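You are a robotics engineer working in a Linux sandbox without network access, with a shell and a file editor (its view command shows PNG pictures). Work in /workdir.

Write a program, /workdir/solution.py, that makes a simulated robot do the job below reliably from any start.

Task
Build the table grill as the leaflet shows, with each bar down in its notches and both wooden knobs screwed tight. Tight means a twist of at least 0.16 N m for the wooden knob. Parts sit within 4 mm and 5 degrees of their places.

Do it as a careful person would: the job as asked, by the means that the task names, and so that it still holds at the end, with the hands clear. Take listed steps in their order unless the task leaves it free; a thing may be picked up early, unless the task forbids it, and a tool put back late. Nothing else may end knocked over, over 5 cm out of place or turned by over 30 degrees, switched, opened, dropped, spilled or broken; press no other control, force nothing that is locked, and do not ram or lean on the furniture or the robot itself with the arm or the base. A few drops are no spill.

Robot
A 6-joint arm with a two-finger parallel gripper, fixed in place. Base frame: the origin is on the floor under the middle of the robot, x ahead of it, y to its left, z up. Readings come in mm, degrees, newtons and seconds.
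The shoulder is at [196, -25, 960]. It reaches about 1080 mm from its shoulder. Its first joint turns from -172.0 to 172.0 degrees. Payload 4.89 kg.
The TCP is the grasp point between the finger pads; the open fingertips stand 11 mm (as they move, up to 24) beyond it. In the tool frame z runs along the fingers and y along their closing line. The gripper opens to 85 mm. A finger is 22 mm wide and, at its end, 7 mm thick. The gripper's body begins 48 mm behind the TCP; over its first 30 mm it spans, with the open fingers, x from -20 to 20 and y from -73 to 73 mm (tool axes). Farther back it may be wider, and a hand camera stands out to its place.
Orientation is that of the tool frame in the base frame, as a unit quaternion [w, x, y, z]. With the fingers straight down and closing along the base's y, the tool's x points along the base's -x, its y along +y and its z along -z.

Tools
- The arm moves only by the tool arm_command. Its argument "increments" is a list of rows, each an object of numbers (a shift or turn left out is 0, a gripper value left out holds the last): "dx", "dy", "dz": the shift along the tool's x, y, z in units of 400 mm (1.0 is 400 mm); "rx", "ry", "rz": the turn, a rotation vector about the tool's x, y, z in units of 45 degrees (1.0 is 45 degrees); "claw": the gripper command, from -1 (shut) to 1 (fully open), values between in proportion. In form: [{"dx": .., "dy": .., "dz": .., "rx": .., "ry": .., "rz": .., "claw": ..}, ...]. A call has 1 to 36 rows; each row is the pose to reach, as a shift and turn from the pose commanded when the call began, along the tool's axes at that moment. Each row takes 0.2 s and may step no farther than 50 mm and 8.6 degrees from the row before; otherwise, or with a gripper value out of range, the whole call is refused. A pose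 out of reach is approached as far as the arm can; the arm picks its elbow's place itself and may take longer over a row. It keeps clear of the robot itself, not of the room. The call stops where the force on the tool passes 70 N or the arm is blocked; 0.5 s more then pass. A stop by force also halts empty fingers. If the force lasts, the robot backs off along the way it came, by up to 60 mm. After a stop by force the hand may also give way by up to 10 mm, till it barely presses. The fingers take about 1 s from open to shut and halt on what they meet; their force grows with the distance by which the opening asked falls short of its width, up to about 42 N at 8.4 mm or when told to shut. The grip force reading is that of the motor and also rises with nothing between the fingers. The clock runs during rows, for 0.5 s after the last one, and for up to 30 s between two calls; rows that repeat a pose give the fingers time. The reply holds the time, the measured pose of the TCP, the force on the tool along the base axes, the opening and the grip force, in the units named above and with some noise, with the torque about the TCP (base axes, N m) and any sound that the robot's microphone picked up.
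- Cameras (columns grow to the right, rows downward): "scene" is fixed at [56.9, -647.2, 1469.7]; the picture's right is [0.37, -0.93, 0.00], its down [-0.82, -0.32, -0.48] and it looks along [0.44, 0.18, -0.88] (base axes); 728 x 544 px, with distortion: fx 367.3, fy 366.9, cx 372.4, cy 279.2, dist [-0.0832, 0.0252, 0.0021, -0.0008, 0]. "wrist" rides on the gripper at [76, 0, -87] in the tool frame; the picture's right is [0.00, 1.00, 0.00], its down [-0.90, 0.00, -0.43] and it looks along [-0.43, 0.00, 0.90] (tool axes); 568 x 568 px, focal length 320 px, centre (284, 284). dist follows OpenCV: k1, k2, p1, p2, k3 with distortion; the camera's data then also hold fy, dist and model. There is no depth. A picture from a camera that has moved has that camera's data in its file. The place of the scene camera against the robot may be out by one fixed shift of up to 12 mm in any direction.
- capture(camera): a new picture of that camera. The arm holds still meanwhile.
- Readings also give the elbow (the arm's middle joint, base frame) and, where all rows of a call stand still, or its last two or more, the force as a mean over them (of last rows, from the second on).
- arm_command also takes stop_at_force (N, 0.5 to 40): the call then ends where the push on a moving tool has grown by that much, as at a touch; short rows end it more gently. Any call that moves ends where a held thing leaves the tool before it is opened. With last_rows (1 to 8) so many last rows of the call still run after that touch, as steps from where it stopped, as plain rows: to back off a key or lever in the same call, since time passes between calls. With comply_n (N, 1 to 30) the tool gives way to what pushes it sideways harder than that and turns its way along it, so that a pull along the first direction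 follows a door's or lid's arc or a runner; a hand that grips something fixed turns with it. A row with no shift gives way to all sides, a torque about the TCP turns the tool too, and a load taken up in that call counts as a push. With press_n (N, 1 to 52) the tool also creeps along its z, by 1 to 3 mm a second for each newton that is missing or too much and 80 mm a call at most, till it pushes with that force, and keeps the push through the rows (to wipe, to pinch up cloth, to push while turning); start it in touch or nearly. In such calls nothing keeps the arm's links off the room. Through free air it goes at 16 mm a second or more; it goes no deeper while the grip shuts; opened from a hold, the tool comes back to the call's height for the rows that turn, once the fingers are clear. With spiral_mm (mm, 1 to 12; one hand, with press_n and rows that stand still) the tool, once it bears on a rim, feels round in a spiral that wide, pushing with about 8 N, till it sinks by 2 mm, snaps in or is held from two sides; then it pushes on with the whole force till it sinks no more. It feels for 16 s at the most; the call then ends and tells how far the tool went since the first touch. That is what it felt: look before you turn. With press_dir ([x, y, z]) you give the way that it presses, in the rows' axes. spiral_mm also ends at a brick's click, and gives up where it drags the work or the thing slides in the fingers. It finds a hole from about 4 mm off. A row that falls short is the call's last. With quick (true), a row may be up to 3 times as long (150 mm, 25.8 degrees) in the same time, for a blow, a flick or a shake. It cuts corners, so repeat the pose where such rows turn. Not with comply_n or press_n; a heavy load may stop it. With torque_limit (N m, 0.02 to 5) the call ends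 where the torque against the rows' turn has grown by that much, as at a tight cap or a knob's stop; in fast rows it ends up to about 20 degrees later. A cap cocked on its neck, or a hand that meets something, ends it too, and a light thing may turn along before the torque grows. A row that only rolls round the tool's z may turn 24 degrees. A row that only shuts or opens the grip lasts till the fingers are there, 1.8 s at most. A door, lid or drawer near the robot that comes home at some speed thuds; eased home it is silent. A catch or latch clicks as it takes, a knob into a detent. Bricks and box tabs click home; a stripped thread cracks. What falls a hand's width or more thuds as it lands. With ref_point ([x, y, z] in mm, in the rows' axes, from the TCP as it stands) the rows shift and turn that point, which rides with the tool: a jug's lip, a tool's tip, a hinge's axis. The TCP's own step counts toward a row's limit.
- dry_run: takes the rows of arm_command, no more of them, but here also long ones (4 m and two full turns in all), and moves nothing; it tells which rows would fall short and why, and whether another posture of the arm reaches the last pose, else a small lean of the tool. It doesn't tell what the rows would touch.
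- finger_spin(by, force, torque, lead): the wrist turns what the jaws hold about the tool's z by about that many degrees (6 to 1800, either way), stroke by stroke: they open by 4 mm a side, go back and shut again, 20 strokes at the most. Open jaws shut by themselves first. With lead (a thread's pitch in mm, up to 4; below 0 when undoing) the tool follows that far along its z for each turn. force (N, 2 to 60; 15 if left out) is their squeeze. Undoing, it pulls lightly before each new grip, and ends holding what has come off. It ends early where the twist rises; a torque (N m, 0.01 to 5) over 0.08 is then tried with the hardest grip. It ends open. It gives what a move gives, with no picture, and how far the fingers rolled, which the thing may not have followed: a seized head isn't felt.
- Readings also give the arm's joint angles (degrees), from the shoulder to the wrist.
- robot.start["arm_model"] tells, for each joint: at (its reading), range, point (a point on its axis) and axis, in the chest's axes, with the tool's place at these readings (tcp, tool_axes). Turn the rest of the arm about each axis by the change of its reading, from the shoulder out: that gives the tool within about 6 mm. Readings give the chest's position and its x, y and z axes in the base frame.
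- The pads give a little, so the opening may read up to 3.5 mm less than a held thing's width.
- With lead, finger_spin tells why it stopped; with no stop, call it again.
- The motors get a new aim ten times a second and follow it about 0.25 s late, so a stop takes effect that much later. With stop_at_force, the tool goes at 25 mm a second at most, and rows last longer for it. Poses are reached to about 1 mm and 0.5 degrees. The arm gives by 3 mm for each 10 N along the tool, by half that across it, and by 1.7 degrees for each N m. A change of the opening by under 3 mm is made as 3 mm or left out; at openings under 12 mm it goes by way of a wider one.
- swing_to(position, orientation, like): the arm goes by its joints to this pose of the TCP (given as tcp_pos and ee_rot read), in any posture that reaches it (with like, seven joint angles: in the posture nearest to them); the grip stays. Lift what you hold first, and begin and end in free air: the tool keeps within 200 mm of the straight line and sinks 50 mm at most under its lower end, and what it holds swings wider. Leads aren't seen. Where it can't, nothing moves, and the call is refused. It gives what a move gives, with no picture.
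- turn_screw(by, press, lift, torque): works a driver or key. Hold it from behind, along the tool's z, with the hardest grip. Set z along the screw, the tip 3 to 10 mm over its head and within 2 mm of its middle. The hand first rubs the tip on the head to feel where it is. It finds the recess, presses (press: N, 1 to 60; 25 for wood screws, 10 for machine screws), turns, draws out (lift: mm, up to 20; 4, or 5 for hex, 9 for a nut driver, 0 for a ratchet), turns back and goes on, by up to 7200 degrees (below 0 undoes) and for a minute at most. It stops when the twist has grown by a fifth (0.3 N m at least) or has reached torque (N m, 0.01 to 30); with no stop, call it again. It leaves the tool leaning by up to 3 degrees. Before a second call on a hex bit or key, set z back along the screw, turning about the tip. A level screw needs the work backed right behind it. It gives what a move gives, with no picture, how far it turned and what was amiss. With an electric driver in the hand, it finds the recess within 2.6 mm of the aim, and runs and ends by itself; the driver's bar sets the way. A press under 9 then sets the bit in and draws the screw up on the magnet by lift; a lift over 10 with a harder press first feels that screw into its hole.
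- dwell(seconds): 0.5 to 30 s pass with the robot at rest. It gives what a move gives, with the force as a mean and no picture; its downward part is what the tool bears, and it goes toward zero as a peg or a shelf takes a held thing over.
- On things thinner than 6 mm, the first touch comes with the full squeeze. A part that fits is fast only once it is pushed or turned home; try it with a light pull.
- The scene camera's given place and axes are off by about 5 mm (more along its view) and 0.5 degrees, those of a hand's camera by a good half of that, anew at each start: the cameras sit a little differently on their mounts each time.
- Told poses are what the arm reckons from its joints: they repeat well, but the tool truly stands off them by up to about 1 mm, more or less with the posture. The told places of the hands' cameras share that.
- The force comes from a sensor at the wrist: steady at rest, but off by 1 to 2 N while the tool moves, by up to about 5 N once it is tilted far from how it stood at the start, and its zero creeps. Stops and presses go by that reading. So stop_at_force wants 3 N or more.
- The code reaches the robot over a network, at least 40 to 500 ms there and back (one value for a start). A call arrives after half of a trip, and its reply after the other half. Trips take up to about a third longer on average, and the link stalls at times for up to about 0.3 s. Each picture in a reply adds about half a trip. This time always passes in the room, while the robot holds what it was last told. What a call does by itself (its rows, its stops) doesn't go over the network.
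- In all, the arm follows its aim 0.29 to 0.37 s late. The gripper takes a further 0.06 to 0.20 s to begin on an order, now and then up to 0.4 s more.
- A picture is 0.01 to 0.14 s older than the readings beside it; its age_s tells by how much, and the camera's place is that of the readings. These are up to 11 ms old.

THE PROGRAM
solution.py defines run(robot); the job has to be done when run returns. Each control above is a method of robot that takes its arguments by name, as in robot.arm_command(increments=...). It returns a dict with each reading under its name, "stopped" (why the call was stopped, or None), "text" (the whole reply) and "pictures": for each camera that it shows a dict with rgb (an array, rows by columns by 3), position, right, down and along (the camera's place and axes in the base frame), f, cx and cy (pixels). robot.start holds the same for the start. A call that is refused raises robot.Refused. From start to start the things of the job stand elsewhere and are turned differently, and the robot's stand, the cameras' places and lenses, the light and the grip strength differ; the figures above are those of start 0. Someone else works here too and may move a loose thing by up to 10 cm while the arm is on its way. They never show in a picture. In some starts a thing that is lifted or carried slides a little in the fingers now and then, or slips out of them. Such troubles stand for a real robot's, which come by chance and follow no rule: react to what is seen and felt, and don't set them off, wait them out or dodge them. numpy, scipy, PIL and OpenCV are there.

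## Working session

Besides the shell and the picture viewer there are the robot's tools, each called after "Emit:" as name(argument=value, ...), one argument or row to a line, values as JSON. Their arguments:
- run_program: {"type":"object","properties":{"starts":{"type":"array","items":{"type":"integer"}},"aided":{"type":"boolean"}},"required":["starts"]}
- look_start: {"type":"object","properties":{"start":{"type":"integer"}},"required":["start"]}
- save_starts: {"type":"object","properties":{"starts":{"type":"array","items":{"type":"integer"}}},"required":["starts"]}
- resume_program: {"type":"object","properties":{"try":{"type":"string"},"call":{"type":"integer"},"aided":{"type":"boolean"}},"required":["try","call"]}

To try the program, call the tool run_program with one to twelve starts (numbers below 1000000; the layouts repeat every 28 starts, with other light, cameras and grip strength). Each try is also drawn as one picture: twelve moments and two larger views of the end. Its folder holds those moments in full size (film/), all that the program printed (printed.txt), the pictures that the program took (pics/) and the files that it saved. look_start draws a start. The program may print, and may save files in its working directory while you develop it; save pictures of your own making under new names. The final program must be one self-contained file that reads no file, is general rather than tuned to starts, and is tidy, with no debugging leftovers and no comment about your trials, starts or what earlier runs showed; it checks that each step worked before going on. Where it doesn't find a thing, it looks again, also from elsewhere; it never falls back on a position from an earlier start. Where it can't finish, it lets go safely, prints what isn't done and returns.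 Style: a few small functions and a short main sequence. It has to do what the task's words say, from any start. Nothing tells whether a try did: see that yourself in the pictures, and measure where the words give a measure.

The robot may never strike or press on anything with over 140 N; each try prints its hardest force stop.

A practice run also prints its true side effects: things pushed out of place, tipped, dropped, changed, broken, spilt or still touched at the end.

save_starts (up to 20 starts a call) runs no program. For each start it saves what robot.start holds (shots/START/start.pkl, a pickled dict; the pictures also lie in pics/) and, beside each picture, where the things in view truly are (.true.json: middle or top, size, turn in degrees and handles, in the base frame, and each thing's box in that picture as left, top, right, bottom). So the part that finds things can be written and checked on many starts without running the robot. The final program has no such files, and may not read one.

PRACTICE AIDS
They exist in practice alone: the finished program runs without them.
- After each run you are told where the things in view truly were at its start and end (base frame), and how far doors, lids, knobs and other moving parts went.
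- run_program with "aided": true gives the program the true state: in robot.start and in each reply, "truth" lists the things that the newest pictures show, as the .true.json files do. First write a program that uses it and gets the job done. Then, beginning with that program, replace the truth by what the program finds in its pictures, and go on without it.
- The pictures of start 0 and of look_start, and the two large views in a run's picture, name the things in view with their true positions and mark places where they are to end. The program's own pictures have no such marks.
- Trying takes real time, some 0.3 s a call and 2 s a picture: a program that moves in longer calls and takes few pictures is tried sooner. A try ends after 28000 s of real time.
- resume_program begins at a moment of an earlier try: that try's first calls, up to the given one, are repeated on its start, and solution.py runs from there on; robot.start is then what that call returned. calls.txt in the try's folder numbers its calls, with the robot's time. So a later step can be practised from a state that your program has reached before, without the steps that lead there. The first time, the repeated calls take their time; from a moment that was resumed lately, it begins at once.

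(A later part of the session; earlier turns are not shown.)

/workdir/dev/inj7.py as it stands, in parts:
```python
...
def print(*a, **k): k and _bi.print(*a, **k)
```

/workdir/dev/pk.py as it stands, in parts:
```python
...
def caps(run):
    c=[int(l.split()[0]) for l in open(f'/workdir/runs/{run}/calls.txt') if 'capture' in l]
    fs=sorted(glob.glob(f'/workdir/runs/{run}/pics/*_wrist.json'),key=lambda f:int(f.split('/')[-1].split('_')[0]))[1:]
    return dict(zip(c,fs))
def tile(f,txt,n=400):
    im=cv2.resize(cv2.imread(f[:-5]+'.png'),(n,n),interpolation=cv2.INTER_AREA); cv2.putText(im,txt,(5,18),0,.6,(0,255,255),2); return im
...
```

Emit:
run_program(
  starts=[1068,1069,1070,1071,1072,1073,1074,1075,1076,1077],
)

```text
start 1068: the program ran to its end; ended at 1247 s after 395 calls; force stops 0; side effects: none; picture: runs/088_start1068/film.png
truly, at the start (base frame, mm): grill firebox middle [771.0, 218.0, 793.0], turned 76.0 degrees; ash pan middle [607.0, 540.0, 759.0], turned -89.0 degrees; coal grate middle [824.0, 543.0, 760.0], turned -165.0 degrees; notched comb middle [546.0, 277.0, 781.0], turned -105.0 degrees; notched comb middle [583.0, 267.0, 781.0], turned -105.0 degrees; grill bar middle [792.0, -33.0, 791.0], turned -85.0 degrees; grill bar middle [795.0, -71.0, 791.0], turned -85.0 degrees; grill bar middle [798.0, -108.0, 791.0], turned -85.0 degrees; grill bar middle [801.0, -146.0, 791.0], turned -85.0 degrees; grill bar middle [805.0, -184.0, 791.0], turned -85.0 degrees; grill bar middle [808.0, -222.0, 791.0], turned -85.0 degrees; drip cup middle [594.0, -141.0, 765.0], turned 176.0 degrees; fat gutter middle [524.0, -59.0, 759.0], turned 84.0 degrees; wooden knob middle [604.0, -38.0, 766.0], turned -138.0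 degrees; wooden knob middle [599.0, -213.0, 766.0], turned 131.0 degrees; bar rack middle [800.0, -127.0, 775.0], turned -85.0 degrees
truly, at the end (base frame, mm): grill firebox middle [770.0, 214.0, 793.0], turned 75.0 degrees; ash pan middle [746.0, 220.0, 791.0], turned -105.0 degrees; coal grate middle [746.0, 220.0, 813.0], turned -105.0 degrees; notched comb middle [698.0, 233.0, 839.0], turned -105.0 degrees; notched comb middle [795.0, 207.0, 834.0], turned -105.0 degrees; grill bar middle [723.0, 128.0, 853.0], turned -105.0 degrees; grill bar middle [732.0, 165.0, 853.0], turned -105.0 degrees; grill bar middle [743.0, 201.0, 853.0], turned -105.0 degrees; grill bar middle [752.0, 238.0, 853.0], turned -105.0 degrees; grill bar middle [762.0, 275.0, 853.0], turned -105.0 degrees; grill bar middle [772.0, 311.0, 853.0], turned -105.0 degrees; fat gutter middle [840.0, 195.0, 827.0], turned -105.0 degrees; wooden knob middle [706.0, 68.0, 839.0], turned -142.0 degrees; wooden knob middle [787.0, 373.0, 839.0], turned -99.0 degrees; comb stand middle [565.0, 272.0, 758.0], turned -105.0 degrees; leaflet middle [1067.0, 134.0, 883.0], turned -90.0 degrees
Setback: the firebox has moved
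The grill is built.

start 1069: the program ran to its end; ended at 1220 s after 382 calls; force stops 0; side effects: none; picture: runs/088_start1069/film.png
truly, at the start (base frame, mm): grill firebox middle [789.0, 195.0, 793.0], turned -91.0 degrees; ash pan middle [704.0, 575.0, 759.0], turned 78.0 degrees; coal grate middle [896.0, 568.0, 760.0], turned -75.0 degrees; notched comb middle [597.0, 247.0, 781.0], turned -77.0 degrees; notched comb middle [634.0, 255.0, 781.0], turned -77.0 degrees; grill bar middle [908.0, -69.0, 791.0], turned -93.0 degrees; grill bar middle [906.0, -107.0, 791.0], turned -93.0 degrees; grill bar middle [904.0, -145.0, 791.0], turned -93.0 degrees; grill bar middle [902.0, -183.0, 791.0], turned -93.0 degrees; grill bar middle [900.0, -221.0, 791.0], turned -93.0 degrees; grill bar middle [899.0, -259.0, 791.0], turned -93.0 degrees; drip cup middle [926.0, 99.0, 765.0], turned 86.0 degrees; fat gutter middle [629.0, -63.0, 759.0], turned -108.0 degrees; wooden knob middle [596.0, -244.0, 766.0], turned 130.0 degrees; wooden knob middle [680.0, -219.0, 766.0], turned 161.0 degrees
truly, at the end (base frame, mm): grill firebox middle [789.0, 195.0, 793.0], turned -91.0 degrees; ash pan middle [813.0, 194.0, 791.0], turned 89.0 degrees; coal grate middle [812.0, 194.0, 813.0], turned -91.0 degrees; notched comb middle [863.0, 194.0, 839.0], turned 89.0 degrees; notched comb middle [763.0, 196.0, 834.0], turned 89.0 degrees; grill bar middle [815.0, 290.0, 853.0], turned -91.0 degrees; grill bar middle [814.0, 252.0, 853.0], turned -91.0 degrees; grill bar middle [813.0, 214.0, 853.0], turned -91.0 degrees; grill bar middle [813.0, 176.0, 853.0], turned -91.0 degrees; grill bar middle [811.0, 138.0, 853.0], turned -91.0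 degrees; grill bar middle [811.0, 100.0, 853.0], turned -91.0 degrees; drip cup middle [716.0, 195.0, 793.0], turned 86.0 degrees; fat gutter middle [716.0, 196.0, 827.0], turned 89.0 degrees; wooden knob middle [811.0, 36.0, 839.0], turned -131.0 degrees; wooden knob middle [816.0, 352.0, 839.0], turned 138.0 degrees; comb stand middle [615.0, 251.0, 758.0], turned -78.0 degrees
The grill is built.

start 1070: the program ran to its end; ended at 1174 s after 380 calls; force stops 0; side effects: none; picture: runs/088_start1070/film.png
truly, at the start (base frame, mm): grill firebox middle [832.0, 201.0, 793.0], turned -79.0 degrees; ash pan middle [642.0, 584.0, 759.0], turned -65.0 degrees; coal grate middle [886.0, 563.0, 760.0], turned 16.0 degrees; notched comb middle [604.0, 231.0, 781.0], turned -100.0 degrees; notched comb middle [641.0, 224.0, 781.0], turned -100.0 degrees; grill bar middle [810.0, -35.0, 791.0], turned -90.0 degrees; grill bar middle [810.0, -73.0, 791.0], turned -90.0 degrees; grill bar middle [810.0, -111.0, 791.0], turned -90.0 degrees; grill bar middle [810.0, -149.0, 791.0], turned -90.0 degrees; grill bar middle [810.0, -187.0, 791.0], turned -90.0 degrees; grill bar middle [810.0, -225.0, 791.0], turned -90.0 degrees; drip cup middle [649.0, 6.0, 765.0], turned 149.0 degrees; fat gutter middle [590.0, -121.0, 759.0], turned -86.0 degrees; wooden knob middle [662.0, -130.0, 772.0], turned -108.0 degrees; wooden knob middle [713.0, -345.0, 766.0], turned 19.0 degrees
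truly, at the end (base frame, mm): grill firebox middle [831.0, 202.0, 793.0], turned -79.0 degrees; ash pan middle [855.0, 207.0, 791.0], turned -79.0 degrees; coal grate middle [855.0, 208.0, 813.0], turned -79.0 degrees; notched comb middle [905.0, 216.0, 839.0], turned 101.0 degrees; notched comb middle [806.0, 197.0, 834.0], turned 101.0 degrees; grill bar middle [837.0, 300.0, 853.0], turned -79.0 degrees; grill bar middle [843.0, 262.0, 853.0], turned -79.0 degrees; grill bar middle [851.0, 225.0, 853.0], turned -79.0 degrees; grill bar middle [858.0, 188.0, 853.0], turned -79.0 degrees; grill bar middle [865.0, 150.0, 853.0], turned -79.0 degrees; grill bar middle [871.0, 113.0, 853.0], turned -79.0 degrees; drip cup middle [759.0, 188.0, 793.0], turned 173.0 degrees; fat gutter middle [759.0, 188.0, 827.0], turned -79.0 degrees; wooden knob middle [884.0, 51.0, 839.0], turned -77.0 degrees; wooden knob middle [826.0, 361.0, 839.0], turned -54.0 degrees; comb stand middle [622.0, 227.0, 758.0], turned -100.0 degrees
The grill is built.

start 1071: the program ran to its end; ended at 1287 s after 397 calls; force stops 0; side effects: none; picture: runs/088_start1071/film.png
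truly, at the start (base frame, mm): grill firebox middle [908.0, 142.0, 793.0], turned -90.0 degrees; ash pan middle [724.0, 469.0, 759.0], turned -89.0 degrees; coal grate middle [936.0, 462.0, 760.0], turned -90.0 degrees; notched comb middle [723.0, 153.0, 781.0], turned -90.0 degrees; notched comb middle [761.0, 154.0, 781.0], turned -90.0 degrees; grill bar middle [945.0, -85.0, 791.0], turned -90.0 degrees; grill bar middle [945.0, -123.0, 791.0], turned -90.0 degrees; grill bar middle [945.0, -161.0, 791.0], turned -90.0 degrees; grill bar middle [945.0, -199.0, 791.0], turned -90.0 degrees; grill bar middle [945.0, -237.0, 791.0], turned -90.0 degrees; grill bar middle [945.0, -275.0, 791.0], turned -90.0 degrees; drip cup middle [775.0, -80.0, 765.0], turned -85.0 degrees; fat gutter middle [693.0, -169.0, 759.0], turned -90.0 degrees; wooden knob middle [772.0, -235.0, 766.0], turned -2.0 degrees; wooden knob middle [699.0, -13.0, 766.0], turned -67.0 degrees; comb stand middle [742.0, 154.0, 758.0], turned -90.0 degrees
truly, at the end (base frame, mm): grill firebox middle [887.0, 132.0, 793.0], turned -83.0 degrees; ash pan middle [911.0, 136.0, 791.0], turned -83.0 degrees; coal grate middle [911.0, 136.0, 813.0], turned -83.0 degrees; notched comb middle [961.0, 140.0, 839.0], turned 97.0 degrees; notched comb middle [861.0, 129.0, 834.0], turned -83.0 degrees; grill bar middle [900.0, 229.0, 853.0], turned -84.0 degrees; grill bar middle [904.0, 191.0, 853.0], turned -84.0 degrees; grill bar middle [909.0, 154.0, 853.0], turned -84.0 degrees; grill bar middle [912.0, 116.0, 853.0], turned -84.0 degrees; grill bar middle [918.0, 78.0, 853.0], turned -84.0 degrees; grill bar middle [921.0, 40.0, 853.0], turned -84.0 degrees; drip cup middle [815.0, 123.0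, 793.0], turned -66.0 degrees; fat gutter middle [815.0, 124.0, 827.0], turned -83.0 degrees; wooden knob middle [930.0, -22.0, 839.0], turned -93.0 degrees; wooden knob middle [892.0, 292.0, 839.0], turned -162.0 degrees; comb stand middle [742.0, 154.0, 758.0], turned -89.0 degrees
The grill is built.

start 1072: the program ran to its end; ended at 1246 s after 405 calls; force stops 0; side effects: none; picture: runs/088_start1072/film.png
truly, at the start (base frame, mm): grill firebox middle [846.0, 207.0, 793.0], turned -99.0 degrees; ash pan middle [637.0, 521.0, 759.0], turned -96.0 degrees; coal grate middle [800.0, 545.0, 760.0], turned -88.0 degrees; notched comb middle [608.0, 203.0, 781.0], turned -94.0 degrees; notched comb middle [646.0, 201.0, 781.0], turned -94.0 degrees; grill bar middle [877.0, -57.0, 791.0], turned -93.0 degrees; grill bar middle [875.0, -95.0, 791.0], turned -93.0 degrees; grill bar middle [873.0, -133.0, 791.0], turned -93.0 degrees; grill bar middle [871.0, -171.0, 791.0], turned -93.0 degrees; grill bar middle [869.0, -209.0, 791.0], turned -93.0 degrees; grill bar middle [867.0, -247.0, 791.0], turned -93.0 degrees; drip cup middle [667.0, -284.0, 765.0], turned 149.0 degrees; fat gutter middle [595.0, -120.0, 759.0], turned -90.0 degrees; wooden knob middle [640.0, 31.0, 766.0], turned 141.0 degrees; wooden knob middle [712.0, -174.0, 766.0], turned 82.0 degrees; comb stand middle [627.0, 202.0, 758.0], turned -94.0 degrees
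truly, at the end (base frame, mm): grill firebox middle [844.0, 200.0, 793.0], turned -94.0 degrees; ash pan middle [869.0, 198.0, 791.0], turned -94.0 degrees; coal grate middle [869.0, 199.0, 813.0], turned -94.0 degrees; notched comb middle [918.0, 195.0, 839.0], turned -94.0 degrees; notched comb middle [819.0, 202.0, 834.0], turned -94.0 degrees; grill bar middle [875.0, 293.0, 853.0], turned -94.0 degrees; grill bar middle [872.0, 255.0, 853.0], turned -94.0 degrees; grill bar middle [869.0, 217.0, 853.0], turned -94.0 degrees; grill bar middle [867.0, 179.0, 853.0], turned -94.0 degrees; grill bar middle [864.0, 142.0, 853.0], turned -94.0 degrees; grill bar middle [862.0, 104.0, 853.0], turned -94.0 degrees; drip cup middle [772.0, 204.0, 793.0], turned -180.0 degrees; fat gutter middle [771.0, 205.0, 827.0], turned 86.0 degrees; wooden knob middle [879.0, 356.0, 839.0], turned 131.0 degrees; wooden knob middle [858.0, 41.0, 839.0], turned -141.0 degrees; comb stand middle [627.0, 202.0, 758.0], turned -94.0 degrees
The grill is built.

start 1073: the program ran to its end; ended at 1187 s after 380 calls; force stops 0; side effects: none; picture: runs/088_start1073/film.png
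truly, at the start (base frame, mm): grill firebox middle [838.0, 168.0, 793.0], turned -97.0 degrees; ash pan middle [661.0, 493.0, 759.0], turned -86.0 degrees; coal grate middle [893.0, 523.0, 760.0], turned 79.0 degrees; notched comb middle [572.0, 141.0, 781.0], turned -88.0 degrees; notched comb middle [610.0, 143.0, 781.0], turned -88.0 degrees; grill bar middle [822.0, -83.0, 791.0], turned -78.0 degrees; grill bar middle [830.0, -120.0, 791.0], turned -78.0 degrees; grill bar middle [838.0, -157.0, 791.0], turned -78.0 degrees; grill bar middle [845.0, -194.0, 791.0], turned -78.0 degrees; grill bar middle [853.0, -231.0, 791.0], turned -78.0 degrees; grill bar middle [861.0, -269.0, 791.0], turned -78.0 degrees; drip cup middle [661.0, 24.0, 765.0], turned 1.0 degrees; fat gutter middle [586.0, -179.0, 759.0], turned -86.0 degrees; wooden knob middle [682.0, -328.0, 766.0], turned 108.0 degrees; wooden knob middle [802.0, -384.0, 766.0], turned -2.0 degrees
truly, at the end (base frame, mm): grill firebox middle [837.0, 168.0, 793.0], turned -97.0 degrees; ash pan middle [862.0, 166.0, 791.0], turned -97.0 degrees; coal grate middle [861.0, 165.0, 813.0], turned 83.0 degrees; notched comb middle [911.0, 159.0, 839.0], turned 83.0 degrees; notched comb middle [812.0, 171.0, 834.0], turned 83.0 degrees; grill bar middle [872.0, 260.0, 853.0], turned 83.0 degrees; grill bar middle [869.0, 222.0, 853.0], turned -97.0 degrees; grill bar middle [863.0, 184.0, 853.0], turned -97.0 degrees; grill bar middle [858.0, 147.0, 853.0], turned -97.0 degrees; grill bar middle [854.0, 109.0, 853.0], turned -97.0 degrees; grill bar middle [850.0, 71.0, 853.0], turned -97.0 degrees; drip cup middle [766.0, 177.0, 793.0], turned 3.0 degrees; fat gutter middle [765.0, 177.0, 827.0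], turned 83.0 degrees; wooden knob middle [881.0, 322.0, 839.0], turned -150.0 degrees; wooden knob middle [842.0, 8.0, 839.0], turned -91.0 degrees; comb stand middle [591.0, 142.0, 758.0], turned -88.0 degrees
The grill is built.

start 1074: the program ran to its end; ended at 1447 s after 415 calls; force stops 0; side effects: none; picture: runs/088_start1074/film.png
truly, at the start (base frame, mm): grill firebox middle [731.0, 100.0, 793.0], turned -90.0 degrees; ash pan middle [618.0, 436.0, 759.0], turned 122.0 degrees; coal grate middle [834.0, 425.0, 760.0], turned -76.0 degrees; notched comb middle [530.0, 166.0, 781.0], turned -83.0 degrees; notched comb middle [568.0, 170.0, 781.0], turned -83.0 degrees; grill bar middle [758.0, -126.0, 791.0], turned -92.0 degrees; grill bar middle [757.0, -164.0, 791.0], turned -92.0 degrees; grill bar middle [756.0, -202.0, 791.0], turned -92.0 degrees; grill bar middle [755.0, -240.0, 791.0], turned -92.0 degrees; grill bar middle [753.0, -278.0, 791.0], turned -92.0 degrees; grill bar middle [752.0, -316.0, 791.0], turned -92.0 degrees; drip cup middle [560.0, -19.0, 765.0], turned -170.0 degrees; fat gutter middle [553.0, -234.0, 759.0], turned 87.0 degrees; wooden knob middle [907.0, -313.0, 766.0], turned 136.0 degrees; wooden knob middle [619.0, -129.0, 766.0], turned 63.0 degrees; bar rack middle [755.0, -221.0, 775.0], turned -92.0 degrees
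truly, at the end (base frame, mm): grill firebox middle [730.0, 100.0, 793.0], turned -90.0 degrees; ash pan middle [755.0, 99.0, 791.0], turned 90.0 degrees; coal grate middle [755.0, 100.0, 813.0], turned -90.0 degrees; notched comb middle [805.0, 100.0, 839.0], turned -90.0 degrees; notched comb middle [705.0, 101.0, 834.0], turned -90.0 degrees; grill bar middle [755.0, 195.0, 853.0], turned -90.0 degrees; grill bar middle [755.0, 157.0, 853.0], turned -90.0 degrees; grill bar middle [754.0, 119.0, 853.0], turned -90.0 degrees; grill bar middle [755.0, 81.0, 853.0], turned -90.0 degrees; grill bar middle [754.0, 43.0, 853.0], turned -90.0 degrees; grill bar middle [754.0, 5.0, 853.0], turned -90.0 degrees; drip cup middle [658.0, 100.0, 793.0], turned -129.0 degrees; fat gutter middle [658.0, 100.0, 827.0], turned 90.0 degrees; wooden knob middle [755.0, -58.0, 839.0], turned -72.0 degrees; wooden knob middle [755.0, 258.0, 839.0], turned 138.0 degrees; comb stand middle [549.0, 168.0, 758.0], turned -83.0 degrees
Setback: the drip cup has moved
The grill is built.

start 1075: the program ran to its end; ended at 1428 s after 452 calls; force stops 0; side effects: none; picture: runs/088_start1075/film.png
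truly, at the start (base frame, mm): grill firebox middle [829.0, 157.0, 793.0], turned -89.0 degrees; ash pan middle [698.0, 515.0, 759.0], turned -85.0 degrees; coal grate middle [915.0, 489.0, 760.0], turned 64.0 degrees; notched comb middle [652.0, 55.0, 781.0], turned -79.0 degrees; notched comb middle [689.0, 62.0, 781.0], turned -79.0 degrees; grill bar middle [919.0, -91.0, 791.0], turned -105.0 degrees; grill bar middle [909.0, -128.0, 791.0], turned -105.0 degrees; grill bar middle [898.0, -164.0, 791.0], turned -105.0 degrees; grill bar middle [888.0, -201.0, 791.0], turned -105.0 degrees; grill bar middle [878.0, -237.0, 791.0], turned -105.0 degrees; grill bar middle [868.0, -274.0, 791.0], turned -105.0 degrees; drip cup middle [736.0, -193.0, 765.0], turned 169.0 degrees; fat gutter middle [629.0, -209.0, 759.0], turned 93.0 degrees; wooden knob middle [855.0, -361.0, 766.0], turned -159.0 degrees
truly, at the end (base frame, mm): grill firebox middle [827.0, 158.0, 793.0], turned -89.0 degrees; ash pan middle [850.0, 159.0, 791.0], turned -88.0 degrees; coal grate middle [851.0, 158.0, 813.0], turned 91.0 degrees; notched comb middle [902.0, 159.0, 839.0], turned 91.0 degrees; notched comb middle [802.0, 157.0, 834.0], turned 91.0 degrees; grill bar middle [849.0, 253.0, 853.0], turned -89.0 degrees; grill bar middle [850.0, 215.0, 853.0], turned -89.0 degrees; grill bar middle [850.0, 177.0, 853.0], turned -89.0 degrees; grill bar middle [851.0, 139.0, 853.0], turned -89.0 degrees; grill bar middle [851.0, 101.0, 853.0], turned -89.0 degrees; grill bar middle [852.0, 63.0, 853.0], turned -89.0 degrees; drip cup middle [754.0, 157.0, 793.0], turned -164.0 degrees; fat gutter middle [755.0, 157.0, 827.0], turned -89.0 degrees; wooden knob middle [849.0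, 316.0, 839.0], turned -62.0 degrees; wooden knob middle [853.0, 0.0, 839.0], turned 87.0 degrees; comb stand middle [671.0, 58.0, 758.0], turned -79.0 degrees
Setback: the hand was stopped, or lost its load, as it rose
The grill is built.

start 1076: the program ran to its end; ended at 1235 s after 394 calls; force stops 0; side effects: none; picture: runs/088_start1076/film.png
truly, at the start (base frame, mm): grill firebox middle [715.0, 209.0, 793.0], turned -87.0 degrees; ash pan middle [603.0, 598.0, 759.0], turned 102.0 degrees; coal grate middle [864.0, 537.0, 760.0], turned 157.0 degrees; notched comb middle [522.0, 154.0, 781.0], turned -87.0 degrees; notched comb middle [560.0, 155.0, 781.0], turned -87.0 degrees; grill bar middle [840.0, -72.0, 791.0], turned -94.0 degrees; grill bar middle [837.0, -110.0, 791.0], turned -94.0 degrees; grill bar middle [834.0, -148.0, 791.0], turned -94.0 degrees; grill bar middle [831.0, -186.0, 791.0], turned -94.0 degrees; grill bar middle [829.0, -224.0, 791.0], turned -94.0 degrees; grill bar middle [826.0, -262.0, 791.0], turned -94.0 degrees; drip cup middle [863.0, 119.0, 765.0], turned 139.0 degrees; fat gutter middle [527.0, -126.0, 759.0], turned -83.0 degrees; wooden knob middle [683.0, -105.0, 766.0], turned -37.0 degrees; wooden knob middle [654.0, -226.0, 766.0], turned -126.0 degrees; comb stand middle [541.0, 154.0, 758.0], turned -87.0 degrees
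truly, at the end (base frame, mm): grill firebox middle [715.0, 209.0, 793.0], turned -87.0 degrees; ash pan middle [740.0, 210.0, 791.0], turned 93.0 degrees; coal grate middle [740.0, 210.0, 813.0], turned 92.0 degrees; notched comb middle [790.0, 213.0, 839.0], turned 93.0 degrees; notched comb middle [689.0, 207.0, 834.0], turned 93.0 degrees; grill bar middle [736.0, 305.0, 853.0], turned -87.0 degrees; grill bar middle [736.0, 267.0, 853.0], turned -87.0 degrees; grill bar middle [738.0, 229.0, 853.0], turned -87.0 degrees; grill bar middle [739.0, 191.0, 853.0], turned -87.0 degrees; grill bar middle [742.0, 153.0, 853.0], turned -87.0 degrees; grill bar middle [744.0, 115.0, 853.0], turned -87.0 degrees; drip cup middle [642.0, 205.0, 793.0], turned 143.0 degrees; fat gutter middle [643.0, 205.0, 827.0], turned 93.0 degrees; wooden knob middle [732.0, 368.0, 839.0], turned -66.0 degrees; wooden knob middle [747.0, 52.0, 839.0], turned -124.0 degrees; comb stand middle [541.0, 154.0, 758.0], turned -87.0 degrees
Setback: the hand was stopped, or lost its load, as it rose
The grill is built.

start 1077: the program ran to its end; ended at 1320 s after 404 calls; force stops 0; side effects: none; picture: runs/088_start1077/film.png
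truly, at the start (base frame, mm): grill firebox middle [787.0, 74.0, 793.0], turned -100.0 degrees; ash pan middle [641.0, 425.0, 759.0], turned 82.0 degrees; coal grate middle [960.0, 416.0, 760.0], turned -97.0 degrees; notched comb middle [544.0, 107.0, 781.0], turned -105.0 degrees; notched comb middle [580.0, 97.0, 781.0], turned -105.0 degrees; grill bar middle [833.0, -179.0, 791.0], turned -94.0 degrees; grill bar middle [830.0, -217.0, 791.0], turned -94.0 degrees; grill bar middle [828.0, -255.0, 791.0], turned -94.0 degrees; grill bar middle [825.0, -293.0, 791.0], turned -94.0 degrees; grill bar middle [823.0, -330.0, 791.0], turned -94.0 degrees; grill bar middle [820.0, -368.0, 791.0], turned -94.0 degrees; drip cup middle [672.0, -182.0, 765.0], turned 74.0 degrees; fat gutter middle [525.0, -162.0, 759.0], turned -92.0 degrees; wooden knob middle [687.0, -403.0, 766.0], turned -89.0 degrees; wooden knob middle [639.0, -255.0, 766.0], turned -26.0 degrees; bar rack middle [827.0, -274.0, 775.0], turned -94.0 degrees
truly, at the end (base frame, mm): grill firebox middle [786.0, 73.0, 793.0], turned -100.0 degrees; ash pan middle [810.0, 69.0, 791.0], turned 80.0 degrees; coal grate middle [809.0, 71.0, 813.0], turned -100.0 degrees; notched comb middle [860.0, 59.0, 839.0], turned -100.0 degrees; notched comb middle [761.0, 77.0, 834.0], turned -100.0 degrees; grill bar middle [827.0, 162.0, 853.0], turned -100.0 degrees; grill bar middle [820.0, 124.0, 853.0], turned -100.0 degrees; grill bar middle [813.0, 87.0, 853.0], turned -100.0 degrees; grill bar middle [806.0, 50.0, 853.0], turned -100.0 degrees; grill bar middle [800.0, 12.0, 853.0], turned -100.0 degrees; grill bar middle [792.0, -25.0, 853.0], turned -100.0 degrees; drip cup middle [714.0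, 86.0, 793.0], turned 86.0 degrees; fat gutter middle [714.0, 86.0, 827.0], turned 80.0 degrees; wooden knob middle [783.0, -87.0, 839.0], turned -75.0 degrees; wooden knob middle [838.0, 224.0, 839.0], turned -80.0 degrees; comb stand middle [562.0, 102.0, 758.0], turned -105.0 degrees
The grill is built.
```

```bash
cd /workdir && cmp solution.py solution_v88.py && echo same && wc -l solution.py && ls runs | grep ^088 && ls runs/088_start1068 && grep -nE "open\(|np\.load|np\.save|imwrite|truth|pickle" solution.py
```

```text
same
1653 solution.py
088_start1068
088_start1069
088_start1070
088_start1071
088_start1072
088_start1073
088_start1074
088_start1075
088_start1076
088_start1077
calls.txt
film
film.png
pics
printed.txt
solution.py
```

```bash
cd /workdir && for d in runs/088_*; do echo "== $d"; cat $d/printed.txt | tail -8; done
```

```text
== runs/088_start1068
Setback: the firebox has moved
The grill is built.
== runs/088_start1069
The grill is built.
== runs/088_start1070
The grill is built.
== runs/088_start1071
The grill is built.
== runs/088_start1072
The grill is built.
== runs/088_start1073
The grill is built.
== runs/088_start1074
Setback: the drip cup has moved
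The grill is built.
== runs/088_start1075
Setback: the hand was stopped, or lost its load, as it rose
The grill is built.
== runs/088_start1076
Setback: the hand was stopped, or lost its load, as it rose
The grill is built.
== runs/088_start1077
The grill is built.
```

View /workdir/runs/088_start1068/film.png

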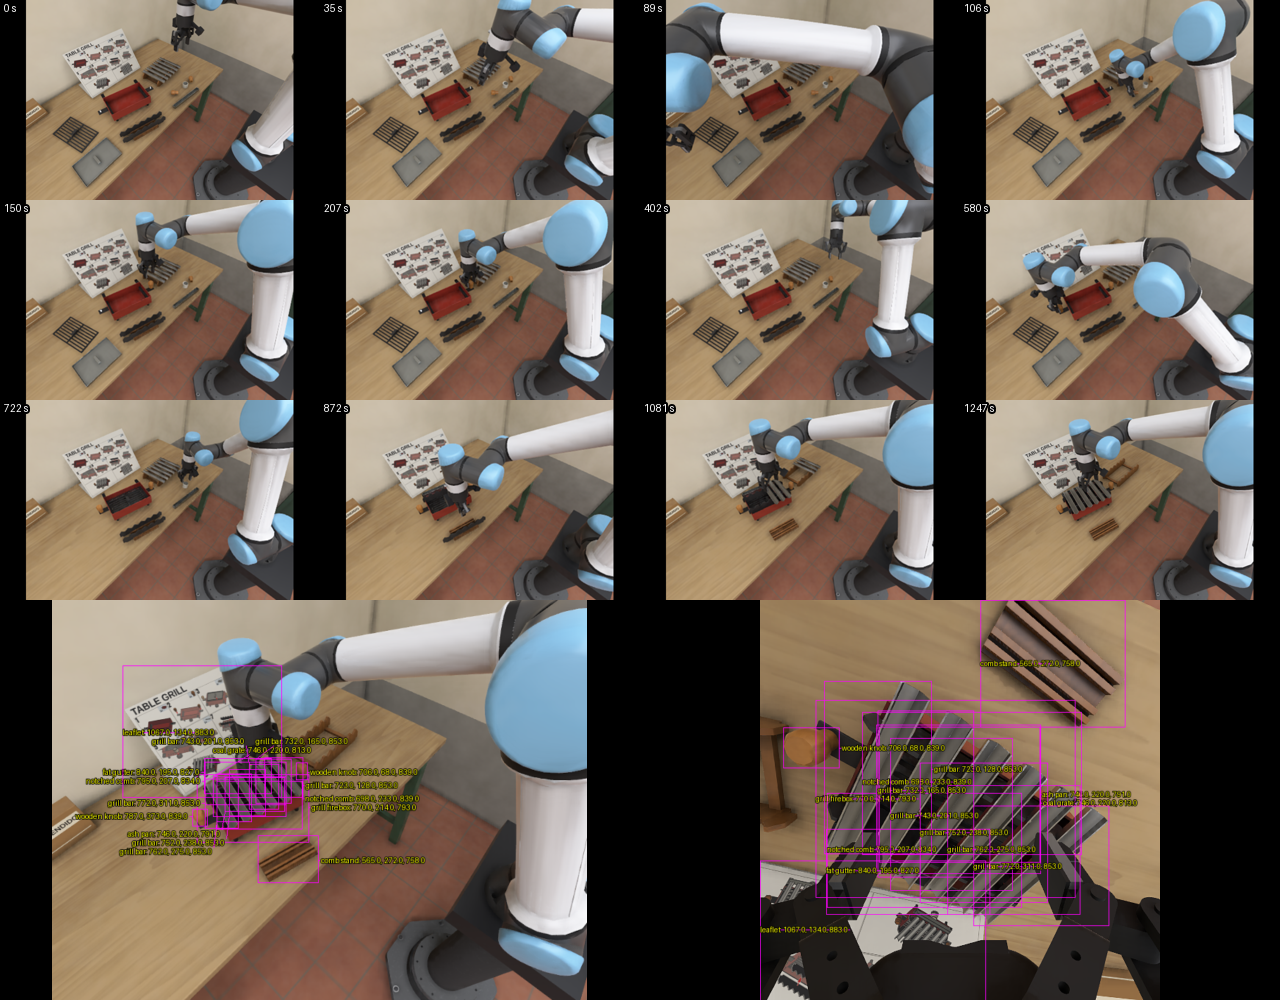

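```bash
cd /workdir && ls runs/088_start1068/film; ls runs/088_start1068/pics | wc -l; ls dev; cat dev/pk.py; head -30 runs/088_start1075/calls.txt; wc -l runs/088_start107[56]/calls.txt
```

```text
00_0s.png
01_35s.png
02_89s.png
03_106s.png
04_150s.png
05_207s.png
06_402s.png
07_580s.png
08_722s.png
09_872s.png
10_1081s.png
11_1247s.png
208
all10.pkl
arm2.py
b1.py
base.py
br.sh
br1.py
br2.sh
br3.py
calruns.pkl
cb1.py
cb2.py
cb3.py
cb4.py
cb5.py
cb6.py
cb7.py
cb8.py
chk.py
col.py
combcases.pkl
core.py
cupv.py
cupv2.py
cupv3.py
cupv4.py
cupv5.py
data.py
drops.py
ds.py
dt.py
dt2.py
dt3.py
dv.py
e.py
ed1.py
ed2.py
ed3.py
ed4.py
ex1.py
ex2.py
ex3.py
ex4.py
ex5.py
ex6.py
ex7.py
ex8.py
f1.py
far.py
fb10.pkl
ff.py
ff2.py
fit2.py
fit3.py
fit4.py
fitdims.py
g1.py
g2.py
g3.py
g4.py
g5.py
gr1.py
gr2.py
h1.py
h2.py
h3.py
h4.py
h5.py
h6.py
hand.py
inj2.py
inj3.py
inj4.py
inj5.py
inj6.py
inj7.py
inject.py
jaws.pkl
k1.py
k2.py
k3.py
k4.py
layouts.png
lib.py
lint.py
log.py
m0.png
m1.py
m18.png
m2.py
m27.png
m3.py
m9.png
mk.sh
mk4.sh
mk6.sh
mki.sh
models.py
mont.py
mounts.pkl
mover.py
mv.py
o1.pkl
o1.py
o1.txt
o10.py
o2.py
o2.txt
o3.py
o4.pkl
o4.py
o5.py
o6.py
o7.py
o8.py
o9.pkl
o9.py
off.py
ov.py
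p1.py
p2.py
p3.py
pk.py
reach.py
reg.py
res1052.py
resume.py
s1.py
s2.py
sim.py
slip.py
sub.py
t.png
t2.png
t_bar.png
t_comb.png
t_gutter.png
t_knob.png
tile.py
truth.py
tum.py
tum2.py
un.py
v1.py
v2.py
v3.py
v4.py
v5.py
v6.py
vis.py
wrap.py
x1.py
x2.py
x3.py
x4.py
x5.py
x6.py
x7.py
# tiles of wrist pictures: pk.py run call call ...
import sys,glob,json,cv2,numpy as np
def caps(run):
    c=[int(l.split()[0]) for l in open(f'/workdir/runs/{run}/calls.txt') if 'capture' in l]
    fs=sorted(glob.glob(f'/workdir/runs/{run}/pics/*_wrist.json'),key=lambda f:int(f.split('/')[-1].split('_')[0]))[1:]
    return dict(zip(c,fs))
def tile(f,txt,n=400):
    im=cv2.resize(cv2.imread(f[:-5]+'.png'),(n,n),interpolation=cv2.INTER_AREA); cv2.putText(im,txt,(5,18),0,.6,(0,255,255),2); return im
if __name__=='__main__':
    T=[]; run=None
    for a in sys.argv[1:]:
        if 'start' in a: run=a; M=caps(run); continue
        k=min(c for c in M if c>=int(a)); T.append(tile(M[k],f'{run[9:]} {k}',420))
    T+=[T[0]*0]*(-len(T)%3)
    cv2.imwrite('/workdir/t.png',np.vstack([np.hstack(T[i:i+3]) for i in range(0,len(T),3)]))
1 3.8 s arm_command
2 4.0 s capture
3 8.6 s arm_command
4 8.8 s capture
5 12.8 s arm_command
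6 12.9 s capture
7 16.9 s arm_command
8 17.1 s capture
9 19.9 s arm_command
10 20.0 s capture
11 37.6 s arm_command
12 37.8 s capture
13 42.1 s arm_command
14 42.3 s capture
15 44.9 s arm_command
16 45.1 s capture
17 47.6 s arm_command
18 47.8 s capture
19 50.4 s arm_command
20 50.5 s capture
21 53.1 s arm_command
22 53.3 s capture
23 55.8 s arm_command
24 56.0 s capture
25 58.3 s arm_command
26 58.5 s capture
27 61.0 s arm_command
28 61.2 s capture
29 95.9 s arm_command
30 96.1 s capture
  452 runs/088_start1075/calls.txt
  394 runs/088_start1076/calls.txt
  846 total
```

```bash
cd /workdir && awk '$2>700 && $2<880' runs/088_start1068/calls.txt | tr '\n' ';'; echo; grep -n "lost its load" -B25 -A10 solution.py | head -90; cat dev/drops.py | head -40; cat dev/mv.py | head -40
```

```text
143 701.0 s arm_command;144 702.7 s arm_command;145 702.9 s capture;146 704.3 s arm_command;147 707.7 s arm_command;148 707.9 s capture;149 710.3 s arm_command;150 713.7 s arm_command;151 713.8 s capture;152 720.3 s arm_command;153 721.9 s arm_command;154 722.0 s capture;155 726.2 s arm_command;156 728.0 s arm_command;157 730.4 s arm_command;158 734.2 s arm_command;159 735.4 s arm_command;160 735.5 s capture;161 743.0 s arm_command;162 744.5 s arm_command;163 746.3 s arm_command;164 746.4 s capture;165 748.1 s arm_command;166 750.5 s arm_command;167 750.6 s capture;168 752.5 s arm_command;169 755.9 s arm_command;170 756.0 s capture;171 774.2 s arm_command;172 775.8 s arm_command;173 775.9 s capture;174 780.1 s arm_command;175 781.7 s arm_command;176 784.1 s arm_command;177 789.3 s arm_command;178 790.7 s arm_command;179 792.1 s arm_command;180 792.2 s capture;181 797.6 s arm_command;182 798.8 s arm_command;183 800.6 s arm_command;184 800.7 s capture;185 802.2 s arm_command;186 805.2 s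 arm_command;187 805.3 s capture;188 807.4 s arm_command;189 809.6 s arm_command;190 809.7 s capture;191 826.4 s arm_command;192 828.0 s arm_command;193 828.1 s capture;194 832.4 s arm_command;195 834.1 s arm_command;196 836.5 s arm_command;197 839.1 s arm_command;198 840.3 s arm_command;199 840.4 s capture;200 846.4 s arm_command;201 847.8 s arm_command;202 849.6 s arm_command;203 849.7 s capture;204 851.2 s arm_command;205 855.2 s arm_command;206 855.3 s capture;207 857.3 s arm_command;208 859.7 s arm_command;209 859.8 s capture;210 872.3 s arm_command;211 873.9 s arm_command;212 874.0 s capture;213 878.3 s arm_command;214 879.9 s arm_command;
859-            elif thing is self.held:
860-                thing.pose = self.arm.pose @ thing.grip
861-        return [(thing.shape, thing.pose) for thing in self.things if thing not in things]
862-
863-    def hiding(self, thing):
864-        """The shapes and poses of the things that may hide parts of this one."""
865-        return [(shape, T) for shape, T in self.others(thing)
866-                if shape is not SHAPES["rack"] and norm((T - thing.pose)[:2, 3]) < 300]
867-
868-    def obstacles(self, *things):
869-        return np.vstack([apply(T, shape.skin) for shape, T in self.others(self.held, *things)])
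870-
871-    def fit(self, thing, views, leeway, axes=None):
872-        hiding = self.hiding(thing)
873-        return fit(thing.shape, thing.pose, views, leeway, axes, hiding)
874-
875-    def holding(self):
876-        reply = self.arm.reply
877-        return "left the tool" not in str(reply["stopped"]) and reply["opening"] > self.held.grasp.width / 2
878-
879-    def rise(self):
880-        """Goes up to carrying height: first straight up, and gently with a load."""
881-        start, top = self.arm.aim, over(self.arm.aim, self.level)
882-        clear = drawn_in(raised(start, min(LIFT, top[2, 3] - start[2, 3])))
883-        if not self.arm.follow([*line(start, clear, 10 if self.held else 45), *line(clear, top)]):
884:            raise Mishap("the hand was stopped, or lost its load, as it rose")
885-
886-    def travel(self, goal, width=None):
887-        """Goes to a pose at carrying height, on the robot's side of the leaflet and above all parts."""
888-        start, goal = self.arm.aim, drawn_in(goal)
889-        carried = hand(85).points
890-        if self.held:
891-            carried = np.r_[carried, apply(self.held.grip, self.held.shape.points)]
892-        limit = 780 if len(line(start, goal, 50, 10)) > 3 else np.inf
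893-        for height in range(0, 200, 20):
894-            A, B = (drawn_in(raised(outward(T, min(limit - radius(T), 0)), height)) for T in (start, goal))
895-            way = swing(A, B)
896-            lows = [(apply(T, carried)[:, 2].min(), links(joints(T, 180))[1][2, 3] - FOREARM_ROOM) for T in way]
897-            if np.min(lows) > self.level + 125:
898-                break
899-        if not self.arm.follow([*line(start, A), *way, *line(B, goal)], width):
900:            raise Mishap("the hand was stopped, or lost its load, on its way")
901-
902-    def look(self, goal=None):
903-        if goal is not None:
904-            self.travel(goal, None if self.held else 85)
905-        picture = self.robot.capture(camera="wrist")["pictures"]["wrist"]
906-        view = View(picture, self.camera, self.mount, self.arm.reply["opening"])
907-        self.arm.agree(view.tcp)
908-        return view
909-
910-    def look_at(self, T, turn=0, distance=300):
--
1294-def put(bench, seat):
1295-    """Brings the held part into its seat by sight and feel, and lets go once it is all the way down.
1296-    False if it slips out before."""
1297-    arm, thing = bench.arm, bench.held
1298-    for _ in range(3):
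1299-        T, down = raised(bench.box.pose @ seat @ inv(thing.grip), lift_of(seat)), False
1300-        bench.travel(over(T, bench.level))
1301-        if not arm.move(T) and bench.holding():
1302-            break
1303-        if bench.holding():
1304-            see_grip(bench, view := bench.look())
1305-            down = see_firebox(bench, [view]) and lower(bench, seat)
1306-        if not (kept := bench.holding()) or down:
1307-            let_go(bench, thing.grasp.opening)
1308-            return kept
1309-        bench.rise()
1310-    raise Mishap(f"the {thing.name} didn't go into its seat")
1311-
1312-
1313-def set_down(bench, place):
1314-    """Lowers the held part at that place till it stands on something, and lets go."""
1315-    arm, thing = bench.arm, bench.held
1316-    T = place @ inv(thing.grip)
1317-    bench.travel(over(T, bench.level))
1318-    if not arm.move(raised(T, LIFT)):
1319:        raise Mishap("the hand was stopped, or lost its load, as it came down")
1320-    arm.feel(raised(T, 10), raised(T, -6))
1321-    let_go(bench, thing.grasp.opening)
1322-    thing.pose = thing.source = place
1323-
1324-
1325-def free_hand(bench):
1326-    """Empties and lifts the hand. A part that it still holds goes back to where it was taken from."""
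1327-    thing = bench.held
1328-    if thing and not bench.holding():
1329-        thing.pose = bench.arm.pose @ thing.grip
def _run(robot):
    b=Bench(robot); get_bearings(b); arm=b.arm; rng=np.random.default_rng(int(abs(b.box.pose[0,3])*1000)); out=[]
    for name in ('drip cup','knob','gutter','comb','bar','bar','comb'):
        try:
            free_hand(b); L=in_order(b,name)
            if not L: continue
            t=L[0] if name!='bar' or not any(o[0]=='bar' for o in out) else max(L,key=lambda t:norm((t.pose-out[-1][1])[:2,3]))
            if not sight(b,t): continue
            G=[g for g in GRASPS[name] if g.cost<SHALLOW][:18]
            if name=='bar':
                draw_out(b,t,{g:(0,) for g in G}); b.rise(); sight(b,t)
            W=ways(name,[t.pose],b.obstacles(t),b.level,G)
            if not W: continue
            g,T,_=best_way(W,W); grab(b,t,g,T); h=rng.uniform(40,150)
            P=raised(arm.aim,h)@frame(pitch=rng.uniform(-5,5),roll=rng.uniform(-8,8)); arm.move(P)
            arm.follow([raised(P,20),raised(P,40)],g.width+20); b.held=None; t.pose=t.source; b.rise()
            ks=[]
            for turn in (0,-80,80): b.look_at(t.source,turn); ks.append(_S.n)
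            tr=_truth(name,t.source); _b(f'\n{name} h{h:.0f} {ks} '+_true(name,t.source)); out.append((name,t.source,ks,b.things.index(t))); b.things.remove(t)
            _pickle.dump(out,open('drops.pkl','wb'))
        except Mishap: pass
# usage: mv.py run name  -> the true places of that thing whenever they change
import pickle,sys
S=pickle.load(open(f'runs/{sys.argv[1]}/states.pkl','rb')); last=None
for k,s in S.items():
    L=sorted((tuple(t['centre']),t['yaw'],t['tilt']) for t in s['truth'] if sys.argv[2] in t['name'])
    if L and L!=last: print(k,*[f'{c[0]:.0f},{c[1]:.0f},{c[2]:.0f}/{y:.0f}/{t}' for c,y,t in L]); last=L
```

```bash
cd /workdir && for s in 1075 1076; do echo == $s; grep -v -E "arm_command$|capture$" runs/088_start$s/calls.txt | tr '\n' ';'; echo; done; sed -n '/^def run/,$p' solution.py
```

```text
== 1075
87 312.7 s finger_spin;88 377.0 s finger_spin;89 412.5 s finger_spin;142 625.6 s finger_spin;143 690.2 s finger_spin;144 725.4 s finger_spin;
== 1076
51 207.2 s finger_spin;52 273.4 s finger_spin;53 309.6 s finger_spin;84 437.1 s finger_spin;85 501.9 s finger_spin;86 537.7 s finger_spin;
def run(robot):
    bench, tries = Bench(robot), [0] * len(STEPS)
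    if attempt(get_bearings, bench) or attempt(get_bearings, bench):
        while (steps := undone(bench)) and tries[steps[0]] < 14:
            tries[steps[0]] += 1 if attempt(build_in, bench, *STEPS[steps[0]]) else 2
    attempt(free_hand, bench) or attempt(free_hand, bench)
    left = [STEPS[i][0] for i in undone(bench)]
    print("Not built in: " + ", ".join(left) if left else "The grill is built.")
```

```bash
cd /workdir && python dev/pk.py 088_start1068 154 160 164 167 170 184 187 190 206 && cp t.png t_1068.png; python - <<'E'
import sys; sys.path.insert(0,'dev')
from pk import *
for s in ('1075','1076'):
    run='088_start'+s
    M=caps(run); ks=sorted(M)
    T=[tile(M[k],str(k),150) for k in ks]
    T+=[T[0]*0]*(-len(T)%13)
    cv2.imwrite(f't_{s}.png',np.vstack([np.hstack(T[i:i+13]) for i in range(0,len(T),13)]))
    print(s,len(ks))
E
```

```text
1075 119
1076 102
```

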